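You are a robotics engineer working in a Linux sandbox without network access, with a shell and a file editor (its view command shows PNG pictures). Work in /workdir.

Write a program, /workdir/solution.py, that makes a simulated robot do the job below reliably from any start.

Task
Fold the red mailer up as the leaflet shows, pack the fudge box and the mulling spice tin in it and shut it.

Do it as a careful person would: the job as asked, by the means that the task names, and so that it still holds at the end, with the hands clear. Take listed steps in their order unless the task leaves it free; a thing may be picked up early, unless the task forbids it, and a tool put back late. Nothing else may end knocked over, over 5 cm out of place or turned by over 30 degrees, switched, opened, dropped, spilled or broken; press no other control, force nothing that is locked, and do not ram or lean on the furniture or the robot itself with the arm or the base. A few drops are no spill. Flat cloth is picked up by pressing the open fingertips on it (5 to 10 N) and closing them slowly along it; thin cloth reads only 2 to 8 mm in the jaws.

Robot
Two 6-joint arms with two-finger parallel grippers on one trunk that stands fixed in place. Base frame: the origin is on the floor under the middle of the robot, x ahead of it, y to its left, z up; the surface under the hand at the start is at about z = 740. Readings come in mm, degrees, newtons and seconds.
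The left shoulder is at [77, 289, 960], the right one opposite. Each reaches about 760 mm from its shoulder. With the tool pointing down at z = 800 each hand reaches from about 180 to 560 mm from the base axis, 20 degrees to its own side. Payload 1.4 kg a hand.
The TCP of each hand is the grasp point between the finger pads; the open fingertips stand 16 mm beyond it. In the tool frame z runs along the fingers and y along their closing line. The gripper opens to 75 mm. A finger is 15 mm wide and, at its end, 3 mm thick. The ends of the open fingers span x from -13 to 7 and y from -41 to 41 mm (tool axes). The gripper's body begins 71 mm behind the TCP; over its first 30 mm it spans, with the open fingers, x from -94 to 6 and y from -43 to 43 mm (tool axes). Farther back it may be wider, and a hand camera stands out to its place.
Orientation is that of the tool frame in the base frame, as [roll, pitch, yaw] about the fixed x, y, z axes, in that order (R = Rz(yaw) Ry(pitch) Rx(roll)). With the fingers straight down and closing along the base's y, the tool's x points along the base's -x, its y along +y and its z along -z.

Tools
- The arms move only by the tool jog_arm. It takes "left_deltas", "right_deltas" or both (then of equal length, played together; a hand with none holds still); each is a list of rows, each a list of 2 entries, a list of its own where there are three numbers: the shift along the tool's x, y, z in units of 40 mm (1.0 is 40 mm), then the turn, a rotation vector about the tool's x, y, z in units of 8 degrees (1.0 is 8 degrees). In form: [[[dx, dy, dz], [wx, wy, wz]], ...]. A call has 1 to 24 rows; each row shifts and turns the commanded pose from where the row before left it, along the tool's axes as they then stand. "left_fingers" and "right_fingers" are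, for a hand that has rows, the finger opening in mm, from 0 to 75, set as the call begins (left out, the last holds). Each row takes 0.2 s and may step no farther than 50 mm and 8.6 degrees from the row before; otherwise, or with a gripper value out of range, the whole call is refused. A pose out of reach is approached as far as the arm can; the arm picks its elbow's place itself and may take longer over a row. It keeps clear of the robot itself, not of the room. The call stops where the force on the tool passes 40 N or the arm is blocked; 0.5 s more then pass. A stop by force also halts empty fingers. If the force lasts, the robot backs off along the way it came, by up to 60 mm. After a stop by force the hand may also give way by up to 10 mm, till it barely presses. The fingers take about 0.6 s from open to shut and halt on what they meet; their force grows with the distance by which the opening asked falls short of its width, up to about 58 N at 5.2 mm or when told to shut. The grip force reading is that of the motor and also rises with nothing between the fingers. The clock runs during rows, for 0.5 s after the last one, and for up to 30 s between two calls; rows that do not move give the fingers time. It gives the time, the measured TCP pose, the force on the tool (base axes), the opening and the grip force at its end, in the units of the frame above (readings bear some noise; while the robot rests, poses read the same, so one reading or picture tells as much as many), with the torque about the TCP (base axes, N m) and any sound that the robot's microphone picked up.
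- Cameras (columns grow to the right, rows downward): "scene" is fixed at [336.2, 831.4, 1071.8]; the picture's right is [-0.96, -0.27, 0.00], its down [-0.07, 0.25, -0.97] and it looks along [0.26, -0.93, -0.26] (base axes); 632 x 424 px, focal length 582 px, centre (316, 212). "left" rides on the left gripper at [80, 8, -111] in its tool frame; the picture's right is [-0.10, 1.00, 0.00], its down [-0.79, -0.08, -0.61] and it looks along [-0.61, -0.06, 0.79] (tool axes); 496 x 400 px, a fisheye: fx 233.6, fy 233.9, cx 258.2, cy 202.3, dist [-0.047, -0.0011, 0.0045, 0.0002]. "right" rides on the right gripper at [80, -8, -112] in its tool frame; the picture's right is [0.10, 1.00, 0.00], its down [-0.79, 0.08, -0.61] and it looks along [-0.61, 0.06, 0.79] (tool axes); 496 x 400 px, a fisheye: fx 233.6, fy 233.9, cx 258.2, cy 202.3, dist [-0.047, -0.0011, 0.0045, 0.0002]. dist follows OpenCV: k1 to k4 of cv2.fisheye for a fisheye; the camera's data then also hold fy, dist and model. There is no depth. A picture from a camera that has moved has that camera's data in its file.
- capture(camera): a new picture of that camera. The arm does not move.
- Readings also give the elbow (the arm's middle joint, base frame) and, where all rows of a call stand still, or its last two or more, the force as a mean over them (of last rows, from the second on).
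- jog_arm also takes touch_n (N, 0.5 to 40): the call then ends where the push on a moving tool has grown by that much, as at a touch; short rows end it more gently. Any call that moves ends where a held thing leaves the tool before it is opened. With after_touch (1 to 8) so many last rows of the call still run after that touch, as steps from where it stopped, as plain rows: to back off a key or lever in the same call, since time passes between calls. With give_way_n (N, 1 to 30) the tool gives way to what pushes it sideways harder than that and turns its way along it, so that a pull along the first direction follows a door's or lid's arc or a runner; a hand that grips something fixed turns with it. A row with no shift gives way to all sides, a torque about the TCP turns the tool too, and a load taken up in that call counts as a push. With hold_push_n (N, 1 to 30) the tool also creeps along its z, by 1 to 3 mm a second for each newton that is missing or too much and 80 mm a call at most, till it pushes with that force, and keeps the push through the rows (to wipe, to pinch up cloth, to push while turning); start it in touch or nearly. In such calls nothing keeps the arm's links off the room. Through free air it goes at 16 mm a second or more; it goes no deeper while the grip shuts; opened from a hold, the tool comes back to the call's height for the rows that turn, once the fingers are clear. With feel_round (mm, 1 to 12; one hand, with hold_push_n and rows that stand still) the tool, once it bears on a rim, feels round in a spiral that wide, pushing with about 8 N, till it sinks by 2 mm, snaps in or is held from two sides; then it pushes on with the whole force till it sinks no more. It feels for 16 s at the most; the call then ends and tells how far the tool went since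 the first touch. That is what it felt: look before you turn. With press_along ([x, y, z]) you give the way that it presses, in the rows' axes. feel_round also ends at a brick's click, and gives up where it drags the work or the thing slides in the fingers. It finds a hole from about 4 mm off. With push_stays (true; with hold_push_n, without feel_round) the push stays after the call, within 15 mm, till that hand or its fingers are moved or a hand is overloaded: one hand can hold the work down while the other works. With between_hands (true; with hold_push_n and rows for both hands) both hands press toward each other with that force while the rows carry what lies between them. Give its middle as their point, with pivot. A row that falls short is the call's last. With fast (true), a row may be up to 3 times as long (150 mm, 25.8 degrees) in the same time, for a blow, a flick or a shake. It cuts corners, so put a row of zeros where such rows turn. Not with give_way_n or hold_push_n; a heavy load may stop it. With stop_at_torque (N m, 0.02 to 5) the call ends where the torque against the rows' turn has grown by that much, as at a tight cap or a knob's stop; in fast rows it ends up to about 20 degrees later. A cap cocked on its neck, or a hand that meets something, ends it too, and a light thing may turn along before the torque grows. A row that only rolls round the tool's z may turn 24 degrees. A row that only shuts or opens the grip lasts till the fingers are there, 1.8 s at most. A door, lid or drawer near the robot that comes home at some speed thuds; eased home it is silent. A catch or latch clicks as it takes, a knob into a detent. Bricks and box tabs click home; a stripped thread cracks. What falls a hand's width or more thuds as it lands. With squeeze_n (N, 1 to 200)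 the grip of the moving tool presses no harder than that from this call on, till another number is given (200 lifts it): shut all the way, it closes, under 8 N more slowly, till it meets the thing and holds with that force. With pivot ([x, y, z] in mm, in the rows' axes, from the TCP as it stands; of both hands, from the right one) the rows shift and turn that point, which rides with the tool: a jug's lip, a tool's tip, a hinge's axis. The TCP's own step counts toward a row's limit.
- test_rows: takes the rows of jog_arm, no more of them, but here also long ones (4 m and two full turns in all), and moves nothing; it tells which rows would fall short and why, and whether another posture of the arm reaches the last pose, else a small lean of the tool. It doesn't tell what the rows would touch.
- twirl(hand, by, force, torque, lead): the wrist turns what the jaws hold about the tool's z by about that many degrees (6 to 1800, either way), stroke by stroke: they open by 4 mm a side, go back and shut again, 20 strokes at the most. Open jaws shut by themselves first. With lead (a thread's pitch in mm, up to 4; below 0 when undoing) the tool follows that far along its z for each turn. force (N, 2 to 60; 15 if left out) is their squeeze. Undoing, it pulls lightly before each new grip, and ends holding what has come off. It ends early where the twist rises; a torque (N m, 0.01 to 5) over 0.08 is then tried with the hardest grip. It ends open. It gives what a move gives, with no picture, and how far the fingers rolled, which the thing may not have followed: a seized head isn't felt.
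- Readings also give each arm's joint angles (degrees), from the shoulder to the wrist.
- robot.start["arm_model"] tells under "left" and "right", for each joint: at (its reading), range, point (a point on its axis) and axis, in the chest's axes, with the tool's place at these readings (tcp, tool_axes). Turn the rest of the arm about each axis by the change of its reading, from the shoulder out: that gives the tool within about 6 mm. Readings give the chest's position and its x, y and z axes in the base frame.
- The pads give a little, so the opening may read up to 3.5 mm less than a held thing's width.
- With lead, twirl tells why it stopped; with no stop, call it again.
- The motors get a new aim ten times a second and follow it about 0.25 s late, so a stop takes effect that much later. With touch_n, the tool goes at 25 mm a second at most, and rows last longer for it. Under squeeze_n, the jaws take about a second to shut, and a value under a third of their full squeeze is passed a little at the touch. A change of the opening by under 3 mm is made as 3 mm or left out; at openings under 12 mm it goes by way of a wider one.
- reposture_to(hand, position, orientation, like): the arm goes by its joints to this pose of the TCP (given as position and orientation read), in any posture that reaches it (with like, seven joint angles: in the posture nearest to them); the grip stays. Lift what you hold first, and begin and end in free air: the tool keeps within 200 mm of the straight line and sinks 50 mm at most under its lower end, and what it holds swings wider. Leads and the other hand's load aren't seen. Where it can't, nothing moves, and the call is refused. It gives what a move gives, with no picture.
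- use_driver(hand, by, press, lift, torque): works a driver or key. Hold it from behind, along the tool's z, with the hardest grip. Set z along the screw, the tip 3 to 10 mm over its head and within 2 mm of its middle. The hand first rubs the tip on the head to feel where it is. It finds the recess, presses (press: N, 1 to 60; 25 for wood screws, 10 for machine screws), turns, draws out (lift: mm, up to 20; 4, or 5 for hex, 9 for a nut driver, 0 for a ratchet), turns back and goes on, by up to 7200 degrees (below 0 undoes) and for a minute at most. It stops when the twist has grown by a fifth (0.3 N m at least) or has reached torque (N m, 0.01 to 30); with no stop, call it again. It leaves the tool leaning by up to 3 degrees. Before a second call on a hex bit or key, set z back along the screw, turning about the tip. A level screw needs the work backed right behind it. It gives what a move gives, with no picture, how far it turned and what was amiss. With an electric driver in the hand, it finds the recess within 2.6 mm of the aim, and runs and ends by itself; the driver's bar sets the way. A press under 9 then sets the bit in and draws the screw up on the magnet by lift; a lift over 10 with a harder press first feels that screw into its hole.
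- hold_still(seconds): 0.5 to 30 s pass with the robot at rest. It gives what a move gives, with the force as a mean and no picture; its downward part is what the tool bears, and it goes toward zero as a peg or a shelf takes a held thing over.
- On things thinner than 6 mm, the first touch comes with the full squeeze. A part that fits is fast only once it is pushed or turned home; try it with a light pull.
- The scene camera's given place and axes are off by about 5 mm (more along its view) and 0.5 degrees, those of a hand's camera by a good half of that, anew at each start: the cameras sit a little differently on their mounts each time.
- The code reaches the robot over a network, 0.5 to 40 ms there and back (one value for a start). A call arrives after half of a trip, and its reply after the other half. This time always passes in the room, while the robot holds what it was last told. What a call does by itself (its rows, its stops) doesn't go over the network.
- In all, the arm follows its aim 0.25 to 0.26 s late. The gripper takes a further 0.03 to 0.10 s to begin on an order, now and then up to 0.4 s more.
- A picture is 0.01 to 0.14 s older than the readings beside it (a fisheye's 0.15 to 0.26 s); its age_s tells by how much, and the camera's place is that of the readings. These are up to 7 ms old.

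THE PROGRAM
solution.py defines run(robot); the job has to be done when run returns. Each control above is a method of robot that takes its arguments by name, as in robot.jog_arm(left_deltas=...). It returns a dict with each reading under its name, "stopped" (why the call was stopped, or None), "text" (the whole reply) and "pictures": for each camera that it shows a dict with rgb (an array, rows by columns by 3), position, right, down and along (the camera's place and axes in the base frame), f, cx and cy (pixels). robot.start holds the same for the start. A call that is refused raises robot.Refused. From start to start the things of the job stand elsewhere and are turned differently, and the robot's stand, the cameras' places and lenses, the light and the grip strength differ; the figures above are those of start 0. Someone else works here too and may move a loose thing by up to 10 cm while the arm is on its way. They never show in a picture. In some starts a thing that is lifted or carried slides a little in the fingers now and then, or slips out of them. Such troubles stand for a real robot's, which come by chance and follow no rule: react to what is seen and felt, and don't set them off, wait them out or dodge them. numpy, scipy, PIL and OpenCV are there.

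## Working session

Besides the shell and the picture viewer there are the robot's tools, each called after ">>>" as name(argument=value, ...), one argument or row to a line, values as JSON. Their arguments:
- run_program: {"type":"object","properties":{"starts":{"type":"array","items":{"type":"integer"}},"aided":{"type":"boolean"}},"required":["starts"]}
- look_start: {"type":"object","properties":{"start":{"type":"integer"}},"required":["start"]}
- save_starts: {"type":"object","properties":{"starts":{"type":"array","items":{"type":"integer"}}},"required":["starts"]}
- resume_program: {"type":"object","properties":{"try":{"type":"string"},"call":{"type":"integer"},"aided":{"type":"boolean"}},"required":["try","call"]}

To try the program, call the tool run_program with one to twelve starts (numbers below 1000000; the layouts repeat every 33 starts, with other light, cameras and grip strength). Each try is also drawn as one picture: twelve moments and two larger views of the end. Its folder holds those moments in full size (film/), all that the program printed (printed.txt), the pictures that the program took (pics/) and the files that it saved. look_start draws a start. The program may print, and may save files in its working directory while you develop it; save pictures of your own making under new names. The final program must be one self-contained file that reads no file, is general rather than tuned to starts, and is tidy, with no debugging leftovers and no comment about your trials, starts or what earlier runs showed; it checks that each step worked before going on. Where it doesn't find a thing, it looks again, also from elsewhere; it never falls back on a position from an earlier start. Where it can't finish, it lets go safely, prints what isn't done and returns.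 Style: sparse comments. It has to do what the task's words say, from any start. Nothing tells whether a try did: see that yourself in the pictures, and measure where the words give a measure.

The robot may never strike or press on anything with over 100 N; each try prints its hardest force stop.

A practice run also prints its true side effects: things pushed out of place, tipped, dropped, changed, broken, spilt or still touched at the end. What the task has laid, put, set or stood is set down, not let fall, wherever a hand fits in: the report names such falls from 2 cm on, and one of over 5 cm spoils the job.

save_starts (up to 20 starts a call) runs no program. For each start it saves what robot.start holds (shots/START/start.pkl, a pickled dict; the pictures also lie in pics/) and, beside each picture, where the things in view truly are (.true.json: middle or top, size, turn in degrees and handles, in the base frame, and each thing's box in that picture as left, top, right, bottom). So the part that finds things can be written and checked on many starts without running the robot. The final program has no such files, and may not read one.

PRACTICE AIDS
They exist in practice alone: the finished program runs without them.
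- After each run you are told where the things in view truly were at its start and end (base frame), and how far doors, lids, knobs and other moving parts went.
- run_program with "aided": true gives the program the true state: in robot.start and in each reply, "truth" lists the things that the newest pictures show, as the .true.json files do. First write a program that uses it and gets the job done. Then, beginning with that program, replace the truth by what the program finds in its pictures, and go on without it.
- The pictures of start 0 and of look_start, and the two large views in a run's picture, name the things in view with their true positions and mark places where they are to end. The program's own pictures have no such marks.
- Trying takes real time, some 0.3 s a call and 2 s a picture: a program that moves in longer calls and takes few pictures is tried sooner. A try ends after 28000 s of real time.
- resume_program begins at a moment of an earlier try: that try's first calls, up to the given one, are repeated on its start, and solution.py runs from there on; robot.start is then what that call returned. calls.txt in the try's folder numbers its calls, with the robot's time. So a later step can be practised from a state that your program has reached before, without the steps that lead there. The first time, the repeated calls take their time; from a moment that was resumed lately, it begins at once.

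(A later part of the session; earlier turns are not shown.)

```bash
cd /workdir; ls; ls src dev; wc -l src/*.py
```

```text
dev
pics
runs
shots
solution.py
src
start0
dev:
a.png
b.png
cal.pkl
draw.py
dv.py
e1.py
e10.py
e11.py
e12.py
e13.py
e14.py
e15.py
e16.py
e17.py
e18.py
e19.py
e2.py
e20.py
e21.py
e22.py
e23.py
e24.py
e25.py
e26.py
e27.py
e28.py
e29.py
e3.py
e30.py
e31.py
e4.py
e5.py
e6.py
e7.py
e8.py
e9.py
ex.py
flat.py
l2.sh
lg.sh
lib.py
lid.py
log.sh
mk.sh
mont.py
o1.py
old_a_core.py
old_c_mailer.py
old_dv.py
old_f_skills.py
opt.py
p1.py
p10.py
p11.py
p12.py
p13.py
p14.py
p2.py
p3.py
p4.py
p5.py
p6.py
p7.py
p8.py
p9.py
pl.py
sides.py
t1.py
t10.py
t11.py
t2.py
t20.py
t21.py
t22.py
t23.py
t3.py
t4.py
t5.py
t6.py
t7.py
t8.py
t9.py
v.py
vis.py
walls.py

src:
a_core.py
b_shapes.py
c_mailer.py
d_sight.py
e_motion.py
f_items.py
  430 src/a_core.py
   67 src/b_shapes.py
  102 src/c_mailer.py
  377 src/d_sight.py
  169 src/e_motion.py
  220 src/f_items.py
 1365 total
```

```bash
cd /workdir; cat src/a_core.py
```

```text
from contextlib import suppress
from itertools import product

import cv2
import numpy as np
from scipy.ndimage import map_coordinates
from scipy.optimize import least_squares
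from scipy.spatial import ConvexHull
from scipy.spatial.transform import Rotation

HANDS = ('left', 'right')
SIDE = {'left': 1, 'right': -1}
OTHER = {'left': 'right', 'right': 'left'}
TABLE = 740.0
inv = np.linalg.inv
norm = np.linalg.norm


class Trouble(Exception):
    pass


# ---------------------------------------------------------------- geometry

def unit(v):
    v = np.asarray(v, float)
    return v / norm(v)


def pose(p=(0, 0, 0), R=None):
    M = np.eye(4)
    M[:3, 3] = p
    if R is not None:
        M[:3, :3] = R
    return M


def rot(axis, deg):
    c, s = np.cos(np.radians(deg)), np.sin(np.radians(deg))
    if axis == 'x':
        return np.array([[1, 0, 0], [0, c, -s], [0, s, c]])
    if axis == 'y':
        return np.array([[c, 0, s], [0, 1, 0], [-s, 0, c]])
    return np.array([[c, -s, 0], [s, c, 0], [0, 0, 1]])


def turn(v):
    return cv2.Rodrigues(np.radians(np.asarray(v, float)))[0]


def turn_of(R):
    return np.degrees(Rotation.from_matrix(R).as_rotvec())


def nudge(v):
    return pose(v[:3], turn(v[3:6]))


def gap(A, B):
    return np.r_[A[:3, :3].T @ (B[:3, 3] - A[:3, 3]), turn_of(A[:3, :3].T @ B[:3, :3])]


def blend(A, B, t):
    return A @ nudge(gap(A, B) * t)


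def apply(M, X):
    return np.asarray(X, float) @ M[:3, :3].T + M[:3, 3]


def planar(x, y, yaw):
    return pose([x, y, TABLE], rot('z', yaw))


def yaw_of(M):
    return np.degrees(np.arctan2(M[1, 0], M[0, 0]))


def wrap(a, period=360):
    return (a + period / 2) % period - period / 2


DOWN = np.diag([-1., 1., -1.])
TIP = (0, 0, 16)


def lean(azimuth, tilt, roll=0):
    """Fingers tilted from straight down toward the azimuth."""
    return rot('z', azimuth) @ rot('y', -tilt) @ DOWN @ rot('z', roll)


def facing(camera, azimuth=0, tilt=0):
    """The camera's side toward one azimuth, then the fingers tilted toward the other."""
    return lean(azimuth, tilt, azimuth + 180 - camera)


def put(p, R, point=TIP):
    """Tool pose that has the tool's point at p."""
    return pose(np.asarray(p, float) - R @ np.asarray(point, float), R)


# ---------------------------------------------------------------- kinematics

LOW = np.array([-148, -88, 2, -88, 2, -118.])
HIGH = np.array([173, 118, 175, 88, 178, 118.])
STIFFNESS = np.array([80, 80, 80, 10, 10, 10.])
UPPER, FORE, WRIST, HAND = 264.0, 252.2, 74.0, np.array([44, 0, 166.6])


def links(h, q):
    """Points and axes of the six joints, and the TCP pose."""
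    s = SIDE[h]
    R = rot('z', -s * q[0])
    a, b, c = np.radians([q[1], q[1] + q[2] - 13.76, q[1] + q[2] + q[3]])
    steps = np.array([[0, 0, 0], [20, 0, 0], [UPPER * np.sin(a), 0, UPPER * np.cos(a)],
                      [FORE * np.sin(b), 0, FORE * np.cos(b)], [WRIST * np.sin(c), 0, WRIST * np.cos(c)], [0, 0, 0]])
    points = np.array([60, 300 * s, 960.]) + np.cumsum(steps, 0) @ R.T
    P = R @ rot('y', np.degrees(c))
    H = P @ rot('x', -s * (q[4] - 90)) @ rot('z', -s * q[5])
    axes = np.array([[0, 0, -s], R[:, 1], R[:, 1], R[:, 1], -s * P[:, 0], -s * H[:, 2]])
    return points, axes, pose(points[5] + H @ HAND, H)


def forward(h, q):
    return links(h, q)[2]


def inverse(h, P):
    """Joint angles for a TCP pose, and how far they are from their limits."""
    s = SIDE[h]
    R = P[:3, :3]
    w = P[:3, 3] - R @ HAND - [60, 300 * s, 960.]
    yaw = np.degrees(np.arctan2(w[1], w[0]))
    z = R[:, 2] @ rot('z', yaw)
    pitch = np.degrees(np.arctan2(z[0], z[2])) % 360
    side = np.degrees(np.arcsin(np.clip(-z[1], -1, 1)))
    roll = yaw_of((rot('z', yaw) @ rot('y', pitch) @ rot('x', side)).T @ R)
    out = np.hypot(w[0], w[1]) - 20 - WRIST * np.sin(np.radians(pitch))
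    up = w[2] - WRIST * np.cos(np.radians(pitch))
    far = np.hypot(out, up)
    bend = np.arccos(np.clip((far ** 2 - UPPER ** 2 - FORE ** 2) / (2 * UPPER * FORE), -1, 1))
    q1 = np.degrees(np.arctan2(out, up) - np.arctan2(FORE * np.sin(bend), UPPER + FORE * np.cos(bend)))
    q2 = np.degrees(bend) + 13.76
    q = np.array([-s * yaw, q1, q2, pitch - q1 - q2, 90 - s * side, -s * roll])
    return q, min((q - LOW).min(), (HIGH - q).min(), (UPPER + FORE - far) / 2)


def torques(h, q, force, point=TIP):
    points, axes, P = links(h, q)
    return (np.cross(apply(P, point) - points, force) * axes).sum(1) / 1000


def weight_torques(h, q):
    points, axes, P = links(h, q)
    masses = ((1.2, points[1:3].mean(0), 2), (1.0, points[2:4].mean(0), 3), (1.3, apply(P, [-44, 0, -130]), 6))
    tau = np.zeros(6)
    for m, c, n in masses:
        d = c - points[:n]
        tau[:n] += 0.00981 * m * (d[:, 0] * axes[:n, 1] - d[:, 1] * axes[:n, 0])
    return tau


# ---------------------------------------------------------------- cameras

def camera_pose(pic):
    U, _, V = np.linalg.svd(np.column_stack([pic['right'], pic['down'], pic['along']]))
    return pose(pic['position'], U @ V)


def distort(t, k):
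    return 1 + t * t * (k[0] + t * t * (k[1] + t * t * (k[2] + t * t * k[3])))


def project(pic, C, X):
    Y = (np.asarray(X, float) - C[:3, 3]) @ C[:3, :3]
    if 'dist' in pic:
        r = np.hypot(Y[..., 0], Y[..., 1]) + 1e-9
        t = np.minimum(np.arctan2(r, Y[..., 2]), 1.6)
        k = t * distort(t, pic['dist']) / r
    else:
        k = 1 / np.maximum(Y[..., 2], 1e-3)
    return np.stack([pic['cx'] + pic['f'] * k * Y[..., 0], pic['cy'] + pic.get('fy', pic['f']) * k * Y[..., 1]], -1)


def rays(pic, C, uv):
    uv = np.asarray(uv, float)
    x, y = (uv[..., 0] - pic['cx']) / pic['f'], (uv[..., 1] - pic['cy']) / pic.get('fy', pic['f'])
    d = np.hypot(x, y) + 1e-9
    t = np.arctan(d)
    if 'dist' in pic:
        for _ in range(8):
            t = d / distort(t, pic['dist'])
    return np.stack([np.sin(t) * x / d, np.sin(t) * y / d, np.cos(t)], -1) @ C[:3, :3].T


def on_plane(pic, C, uv, z):
    v = rays(pic, C, uv)
    return C[:3, 3] + v * ((z - C[2, 3]) / v[..., 2])[..., None]


def sample(img, uv):
    return map_coordinates(img, [uv[..., 1], uv[..., 0]], order=1, mode='constant', cval=0)


def fingertip_pixel(pic, guess):
    x0, y0 = int(guess[0]) - 20, int(guess[1]) - 20
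    w = cv2.resize(pic['rgb'][y0:y0 + 50, x0:x0 + 40, 0].astype(np.float32), None, fx=4, fy=4,
                   interpolation=cv2.INTER_CUBIC)
    labels = cv2.connectedComponents((w < np.percentile(w[150:], 15) + 35).astype(np.uint8))[1]
    ys, xs = np.nonzero(labels == np.bincount(labels[-8:].ravel(), minlength=2)[1:].argmax() + 1)
    if not len(ys) or ys.min() < 25 or ys.min() > 150:
        return None
    y, x = ys.min(), xs[ys <= ys.min() + 1].mean()
    column = w[:, int(x)]
    light, dark = np.median(column[y - 24:y - 10]), np.median(column[y + 4:y + 14])
    y += 6
    while y > 0 and column[y] < (light + dark) / 2:
        y -= 1
    return np.array([x0 + (x + .5) / 4 - .5, y0 + (y + 1) / 4 - .5]) if light - dark > 45 else None


# ---------------------------------------------------------------- arms

# Joint offsets, camera on its mount, shoulder mount, give of the joints under load, backlash.
CAL_MEAN = np.r_[np.zeros(12), 3, 0, 0, 0, -.9, 0, .15, .06, .02, .3, .5, .3, .08, 0, 0, .15, .08, .1]
CAL_SPREAD = np.r_[1, 1.2, 1.2, 2.5, 2.5, 2.5, .4, .4, .8, .35, .35, .35, 10, 6, 3, .4, .7, .4,
                   .02, .03, .03, .15, .2, .02, .01, .01, .01, .08, .08, .01]


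class Arm:
    """Relates the motors' readings to where the hand truly is."""

    def __init__(self, h, start):
        self.h = h
        self.cal = CAL_MEAN.copy()
        self.read(start)
        self.aim = self.reading.copy()
        self.goal = self.pose()
        self.lens = start['pictures'][h]
        self.mount = inv(self.reading) @ camera_pose(self.lens)
        self.given_mount = self.mount.copy()
        self.tips, self.white = [], None
        self.drag = np.array([[.27, .85, .55, .5, .5, .45]] * 2)
        self.load = np.zeros(6)
        self.push = (np.zeros(3), TIP)
        self.fingers = 75

    def read(self, reply):
        h = self.h
        self.reading = pose(reply[h + '_position'],
                            Rotation.from_euler('xyz', reply[h + '_orientation'], degrees=True).as_matrix())
        self.q = inverse(h, self.reading)[0]
        self.width, self.grip = reply[h + '_width'], reply[h + '_grip_force']
        self.force = np.array(reply.get(h + '_mean force', reply[h + '_wrist_force']), float)

    def pose(self, q=None, cal=None, load=0):
        q = self.q if q is None else q
        c = self.cal if cal is None else cal
        tau = weight_torques(self.h, q) - load
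        P = forward(self.h, q + c[:6] + c[18:24] * tau + c[24:30] * np.tanh(tau / .1))
        shoulder = np.array([60, 300 * SIDE[self.h], 920.])
        return pose(shoulder + c[12:15], turn(c[15:18])) @ pose(-shoulder) @ P

    def now(self):
        return self.pose(load=self.load)

    def miss(self, point=TIP):
        return apply(self.goal, point) - apply(self.now(), point)

    def softness(self, point=TIP):
        """Millimetres that the point gives for each newton."""
        J = np.array([torques(self.h, self.q, d, point) for d in np.eye(3)])
        return 1000 * (J / STIFFNESS) @ J.T

    def camera(self, q=None, cal=None, load=None):
        c = self.cal if cal is None else cal
        return self.pose(q, c, self.load if load is None else load) @ self.mount @ nudge(c[6:12])

    def solve(self, P, load=0):
        Q = P
        for _ in range(3):
            q, margin = inverse(self.h, Q)
            Q = forward(self.h, q) @ inv(self.pose(q, load=load)) @ P
        return inverse(self.h, Q)

    def sight_tips(self, pic):
        """The open fingertips in the picture fix the camera's place on its mount."""
        X = np.array([[5.2, s * (self.width / 2 + 1.8), 16] for s in (-1, 1)])
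        seen = [fingertip_pixel(pic, u) for u in project(pic, self.given_mount, X)]
        if self.width < 70 or any(u is None for u in seen):
            return
        fit = least_squares(lambda v: np.r_[(project(pic, pose(v) @ self.given_mount, X) - seen).ravel(), v / 8],
                            np.zeros(3))
        if fit.cost < 2:
            self.tips.append(fit.x)
            self.mount = pose(np.median(self.tips, 0)) @ self.given_mount


class Hands:
    """Moves both arms along true poses, making up for the joints' friction and softness."""

    def __init__(self, robot):
        self.robot = robot
        self.arm = {h: Arm(h, robot.start) for h in HANDS}
        self.reply = robot.start
        self.clicks = 0

    def take(self, reply):
        self.reply = reply
        self.clicks += reply['text'].count('click')
        for arm in self.arm.values():
            arm.read(reply)
        return reply

    def picture(self, name):
        return self.robot.capture(camera=name)['pictures'][name]

    def move(self, left=None, right=None, force=None, fingers=None, step=30, spin=7, wait=1, **options):
        """left, right: a pose or a list of them. force: {hand: (force or one per pose, tool point)} to exert."""
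        ways = {h: list(w) if isinstance(w, list) else [w] for h, w in zip(HANDS, (left, right)) if w is not None}
        force = force or {}
        for h in force:
            ways.setdefault(h, [self.arm[h].goal])
        count = max(map(len, ways.values()))
        ways = {h: [self.arm[h].goal] + w + w[-1:] * (count - len(w)) for h, w in ways.items()}
        poses, marks = {h: [] for h in ways}, []
        for i in range(count):
            gaps = [gap(w[i], w[i + 1]) for w in ways.values()]
            n = max(1, int(np.ceil(max(max(norm(g[:3]) / step, norm(g[3:]) / spin) for g in gaps) - 1e-6)))
            marks += [i - 1 + (j + 1) / n for j in range(n)]
            for h, w in ways.items():
                poses[h] += [blend(w[i], w[i + 1], (j + 1) / n) for j in range(n)]
        aims, heading = {}, {}
        for h in poses:
            pushes, point = force.get(h, (np.zeros(3), TIP))
            pushes = np.atleast_2d(pushes)
            pushes = np.column_stack([np.interp(marks, range(len(pushes)), f) for f in pushes.T])
            aims[h], heading[h] = self.aims_for(h, poses[h], pushes, point)
        if not self.send(aims, wait, fingers or {}, options):
            return False
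        for h in poses:
            arm = self.arm[h]
            arm.goal = poses[h][-1]
            if not arm.load.any():
                lag = (inverse(h, arm.aim)[0] - arm.q) * heading[h]
                for j in np.nonzero(heading[h] * (lag < 2.5))[0]:
                    k = int(heading[h][j] > 0)
                    arm.drag[k, j] += .6 * (np.clip(lag[j], .1, 1.6) - arm.drag[k, j])
        return True

    def grip(self, h, opening, wait=4, **options):
        """Sets the fingers while the arm keeps its aim."""
        return self.send({h: [self.arm[h].aim]}, wait, {h: opening}, options)

    def aims_for(self, h, poses, pushes, point):
        arm = self.arm[h]
        q_at, aims, heading = arm.q.copy(), [], np.zeros(6)
        for P, push in zip(poses, pushes):
            q, margin = arm.solve(P)
            load = torques(h, q, push, point)
            if load.any():
                q, margin = arm.solve(P, load)
            if margin < -3:
                raise Trouble('a pose is out of the %s arm\'s reach' % h)
            moving = np.abs(q - q_at) > .08
            heading = np.sign(q - q_at) * moving
            q_at = np.where(moving, q, q_at)
            q = q + heading * np.where(heading > 0, arm.drag[1], arm.drag[0]) + np.degrees(load / STIFFNESS)
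            q = np.clip(q, LOW + .5, HIGH - .5)
            q[2] = max(q[2], 17)
            aims.append(forward(h, q))
        arm.load, arm.push = load, (push, point)
        return aims, heading

    def send(self, aims, wait, fingers, options):
        for h, opening in fingers.items():
            options[h + '_fingers'] = self.arm[h].fingers = float(np.clip(opening, 0, 75))
            aims.setdefault(h, [self.arm[h].aim] * len(next(iter(aims.values()))))
        rows = {h: [] for h in aims}
        last = {h: self.arm[h].aim for h in aims}
        for i in range(len(next(iter(aims.values())))):
            gaps = [gap(last[h], aims[h][i]) for h in aims]
            n = int(np.ceil(max(max(norm(g[:3]) / 48, norm(g[3:]) / 8.4, 1e-6) for g in gaps)))
            for h in aims:
                rows[h] += [blend(last[h], aims[h][i], (j + 1) / n) for j in range(n)]
                last[h] = aims[h][i]
        rows = {h: r + r[-1:] * wait for h, r in rows.items()}
        for first in range(0, len(next(iter(rows.values()))), 24):
            for h in rows:
                arm, deltas = self.arm[h], []
                for P in rows[h][first:first + 24]:
                    g = gap(arm.aim, P)
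                    deltas.append([(g[:3] / 40).tolist(), (g[3:] / 8).tolist()])
                    arm.aim = P
                options[h + '_deltas'] = deltas
            reply = self.take(self.robot.jog_arm(**options))
            short = [h for h in rows if h + ' hand out of reach' in reply['text']]
            if reply['stopped'] or short:
                for h in HANDS if reply['stopped'] else short:
                    self.restart(h)
                return False
        return True

    def restart(self, h):
        """After a call that was cut short the aim is set anew to where the arm stands."""
        arm = self.arm[h]
        arm.aim, arm.load, arm.push = arm.reading.copy(), np.zeros(6), (np.zeros(3), TIP)
        with suppress(self.robot.Refused):
            self.take(self.robot.reposture_to(hand=h, position=self.reply[h + '_position'],
                                              orientation=self.reply[h + '_orientation']))
        arm.goal = arm.now()

    def settle(self, *hands, within=1.0, point=TIP):
        """Repeats the last goal till the fingertips are there."""
        for _ in range(4):
            off = [h for h in hands if norm(self.arm[h].miss(point)) > within]
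            if not off or not self.move(**{h: self.arm[h].goal for h in off}, wait=0):
                break

    def insist(self, h, along, point=TIP, within=1.0, most=14, tries=4):
        """Pushes harder or less along these directions till the fingertip is at its goal."""
        arm, along = self.arm[h], np.atleast_2d(along)
        for _ in range(tries):
            miss = along @ arm.miss(point)
            if norm(miss) < within:
                return True
            push = arm.push[0] + np.linalg.solve(along @ arm.softness(point) @ along.T, miss) @ along
            if not self.move(force={h: (push * min(1, most / norm(push)), point)}):
                return False
        return norm(along @ arm.miss(point)) < 2 * within
```

```bash
cd /workdir; cat src/b_shapes.py src/c_mailer.py
```

```text
# ---------------------------------------------------------------- the robot's bulk

def hull(points):
    h = ConvexHull(points)
    return np.asarray(points, float)[h.vertices], np.unique(h.equations.round(6), axis=0)


def block(lo, hi):
    return [[x, y, z] for x in (lo[0], hi[0]) for y in (lo[1], hi[1]) for z in (lo[2], hi[2])]


def prism(x, z0, z1, r):
    return [[x + r * np.cos(a), r * np.sin(a), z] for a in np.arange(8) * np.pi / 4 for z in (z0, z1)]


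FINGER = np.array([[x, y, z] for x, z, t in ((6, 16, 3), (-6, 16, 3), (-20, 0, 5), (-45, -28, 8), (6, -45, 23), (6, -60, 23),
                                             (-45, -60, 23)) for y in (0, t)], float)
FINGER_HULLS = {s: hull(FINGER * [1, s, 1]) for s in (-1, 1)}
BODY_HULLS = [hull(p) for p in (
    block((-94, -43, -90), (6, 43, -60)), block((-97, -43, -60), (-45, 43, -48)), prism(-44, -90, -195, 31),
    block((-15, -14, -126), (75, 14, -112)), block((72, -22, -135), (104, 22, -103)))]


def hand_hulls(opening):
    parts = []
    for s, (corners, planes) in FINGER_HULLS.items():
        shift = np.array([0, s * opening / 2, 0])
        parts.append((corners + shift, np.c_[planes[:, :3], planes[:, 3] - planes[:, :3] @ shift]))
    return parts + BODY_HULLS


def arm_balls(h, q, opening):
    """Centres and radii of balls that cover the arm, from the shoulder out."""
    points, axes, P = links(h, q)
    out = SIDE[h] * axes[4]
    along = lambda a, b, n, r: np.c_[np.linspace(a, b, n), np.full(n, r)]
    w = opening / 2
    hand = np.array([[-44, 0, -166, 33], [-44, 0, -135, 31], [-44, 0, -105, 31], [10, 0, -119, 12], [35, 0, -119, 12],
                     [60, 0, -119, 12], [88, 0, -119, 22]]
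                    + [[x, y, -75, 30] for x in (-18, -70) for y in (-22, 22)]
                    + [[x, s * (w + y), z, r] for s in (-1, 1)
                       for x, y, z, r in ((-10, 8, -42, 20), (-40, 5, -45, 18), (-8, 3, -14, 15), (0, 2, 8, 8))], float)
    hand[:, :3] = apply(P, hand[:, :3])
    return np.r_[along(points[1], points[2], 6, 42), along(points[2], points[3], 7, 36),
                 along(points[3] + 45 * out, points[4] + 78 * out, 3, 35), hand]


def ball_gap(a, b):
    return (norm(a[:, None, :3] - b[None, :, :3], axis=2) - a[:, None, 3] - b[None, :, 3]).min()


def stand_gap(h, balls):
    """Room to the robot's platform, its pole and the arm's own upper part."""
    b = balls[9:]
    d = np.maximum(np.abs(b[:, :3] - [30, 0, 812]) - [138, 405, 48], 0)
    own = np.r_[balls[:9], [[60, 300 * SIDE[h], z, 45] for z in (880, 920, 960)]]
    return min((norm(d, axis=1) - b[:, 3]).min(), (np.hypot(b[:, 0] + 32, b[:, 1]) - b[:, 3] - 35).min(),
               ball_gap(own, balls[16:]))


def hull_gaps(P, opening, points):
    """Distance of each point from the fingers and from the hand's body."""
    X = apply(inv(P), points)
    d = np.array([(X @ planes[:, :3].T + planes[:, 3]).max(1) for _, planes in hand_hulls(opening)])
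    return d[:2].min(0), d[2:].min(0)


# ---------------------------------------------------------------- the mailer
# Its frame: x to the right, y toward the lid, z up from the table. Outlines are those of the flat blank.

OUT = {'left': -1, 'right': 1}


def both_sides(half):
    return half + [(-x, y) for x, y in half[::-1]]


PANELS = {  # parent, a point on the crease, the way out from it, outline
    'base': (None, (0, 0), (0, 0), both_sides([(93.3, -56.5), (93.3, 56.5)])),
    'front wall': ('base', (0, -56.5), (0, -1),
                   both_sides([(0, -109), (8, -112), (11, -120), (90, -120), (90, -56.5)])),
    'back wall': ('base', (0, 56.5), (0, 1), both_sides([(90, 56.5), (90, 119.4)])),
    'lid': ('back wall', (0, 119.4), (0, 1), both_sides([(82, 119.4), (82, 229)])),
    'tuck flap': ('lid', (0, 229), (0, 1), both_sides([(77, 229), (77, 266), (72, 279), (59, 284)]))}
EAR = [(90, 61), (141, 61), (141, 103.5), (116, 116.5), (90, 116.5)]
for _side, _s in OUT.items():
    for _name, _parent, _x, _outline in (
            ('front ear', 'front wall', 90, [(x, -y) for x, y in EAR[::-1]]),
            ('back ear', 'back wall', 90, EAR),
            ('outer wall', 'base', 93.3, [(93.3, -58), (156.3, -58), (156.3, 58), (93.3, 58)]),
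            ('wall top', _side + ' outer wall', 156.3, [(156.3, -53), (163.1, -52.5), (163.1, 52.5), (156.3, 53)]),
            ('inner wall', _side + ' wall top', 163.1, [(163.1, -52.5), (223.5, -51), (223.5, 51), (163.1, 52.5)]),
            ('lid wing', 'lid', 82, [(82, 122), (100, 127), (120, 146), (134, 170), (134, 203), (82, 221)])):
        PANELS[_side + ' ' + _name] = (_parent, (_s * _x, 0), (_s, 0), [(_s * x, y) for x, y in _outline[::_s]])
NAMES = list(PANELS)
CREASES = NAMES[1:]


def hangs_on(name, crease):
    return name == crease or (name != 'base' and hangs_on(PANELS[name][0], crease))


def panel_map():
    grid = np.full((900, 1000), -1, np.int16)
    for k, name in enumerate(NAMES):
        cv2.fillPoly(grid, [np.round((np.array(PANELS[name][3]) + [250, 140]) * 32).astype(np.int32)], k, shift=4)
    return grid


def panel_at(flat):
    cell = np.clip(np.round((flat[..., :2] + [250, 140]) * 2), 0, [999, 899]).astype(int)
    return PANEL_MAP[cell[..., 1], cell[..., 0]]


def rim(outline, spacing, inset=0):
    """Rows of x, y, the way out, and the number of the outline's side."""
    corners, rows = np.array(outline, float), []
    for k, (a, b) in enumerate(zip(corners, np.roll(corners, -1, 0))):
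        length = norm(b - a)
        if length > 2 * inset + 1:
            d = (b - a) / length
            out = np.array([d[1], -d[0]]) * np.sign(cv2.contourArea(corners.astype(np.float32), True))
            rows += [[*(a + d * t), *out, k] for t in np.linspace(inset, length - inset, int(length / spacing) + 1)]
    return np.array(rows)


def dots(outline, spacing=7):
    corners = np.array(outline, np.float32)
    lo, hi = corners.min(0), corners.max(0)
    inside = [(x, y) for x in np.arange(lo[0], hi[0], spacing) for y in np.arange(lo[1], hi[1], spacing)
              if cv2.pointPolygonTest(corners, (float(x), float(y)), True) > 2]
    flat = np.r_[rim(outline, 4)[:, :2], np.reshape(inside, (-1, 2))]
    return np.c_[flat, np.full(len(flat), 1.5)]


PANEL_MAP = panel_map()
DOTS = {name: dots(panel[3]) for name, panel in PANELS.items()}
RIM = np.vstack([np.c_[r, np.full(len(r), k)] for k, r in enumerate(rim(p[3], 5, 3) for p in PANELS.values())])
CUT = panel_at(RIM[:, :2] + 1.2 * RIM[:, 2:4]) < 0
HANGS = np.array([[hangs_on(name, crease) for crease in CREASES] for name in NAMES])
PIVOTS = np.array([[*p[1], 1.5] for p in PANELS.values()])
AXES = np.array([[p[2][1], -p[2][0], 0.] for p in PANELS.values()])


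def frames(angles):
    """Where each panel of the flat blank is when the creases stand at these angles."""
    F = {'base': np.eye(4)}
    for name, at, axis in zip(CREASES, PIVOTS[1:], AXES[1:]):
        R = turn(axis * angles.get(name, 0))
        F[name] = F[PANELS[name][0]] @ pose(at - R @ at, R)
    return F


def card_dots(angles, without=()):
    return np.vstack([apply(M, DOTS[name]) for name, M in frames(angles).items() if name not in without])


def first_hit(F, eye, points):
    """How far along the rays to the points the first panel lies, in shares of their lengths."""
    nearest = np.full(len(points), np.inf)
    for k, M in enumerate(F):
        start, way = (eye - M[:3, 3]) @ M[:3, :3], (points - eye) @ M[:3, :3]
        for z in (.2, 2.8):
            t = (z - start[2]) / (way[:, 2] + 1e-9)
            hit = (t > 0) & (panel_at(start + way * t[:, None]) == k)
            nearest[hit] = np.minimum(nearest[hit], t[hit])
    return nearest
```

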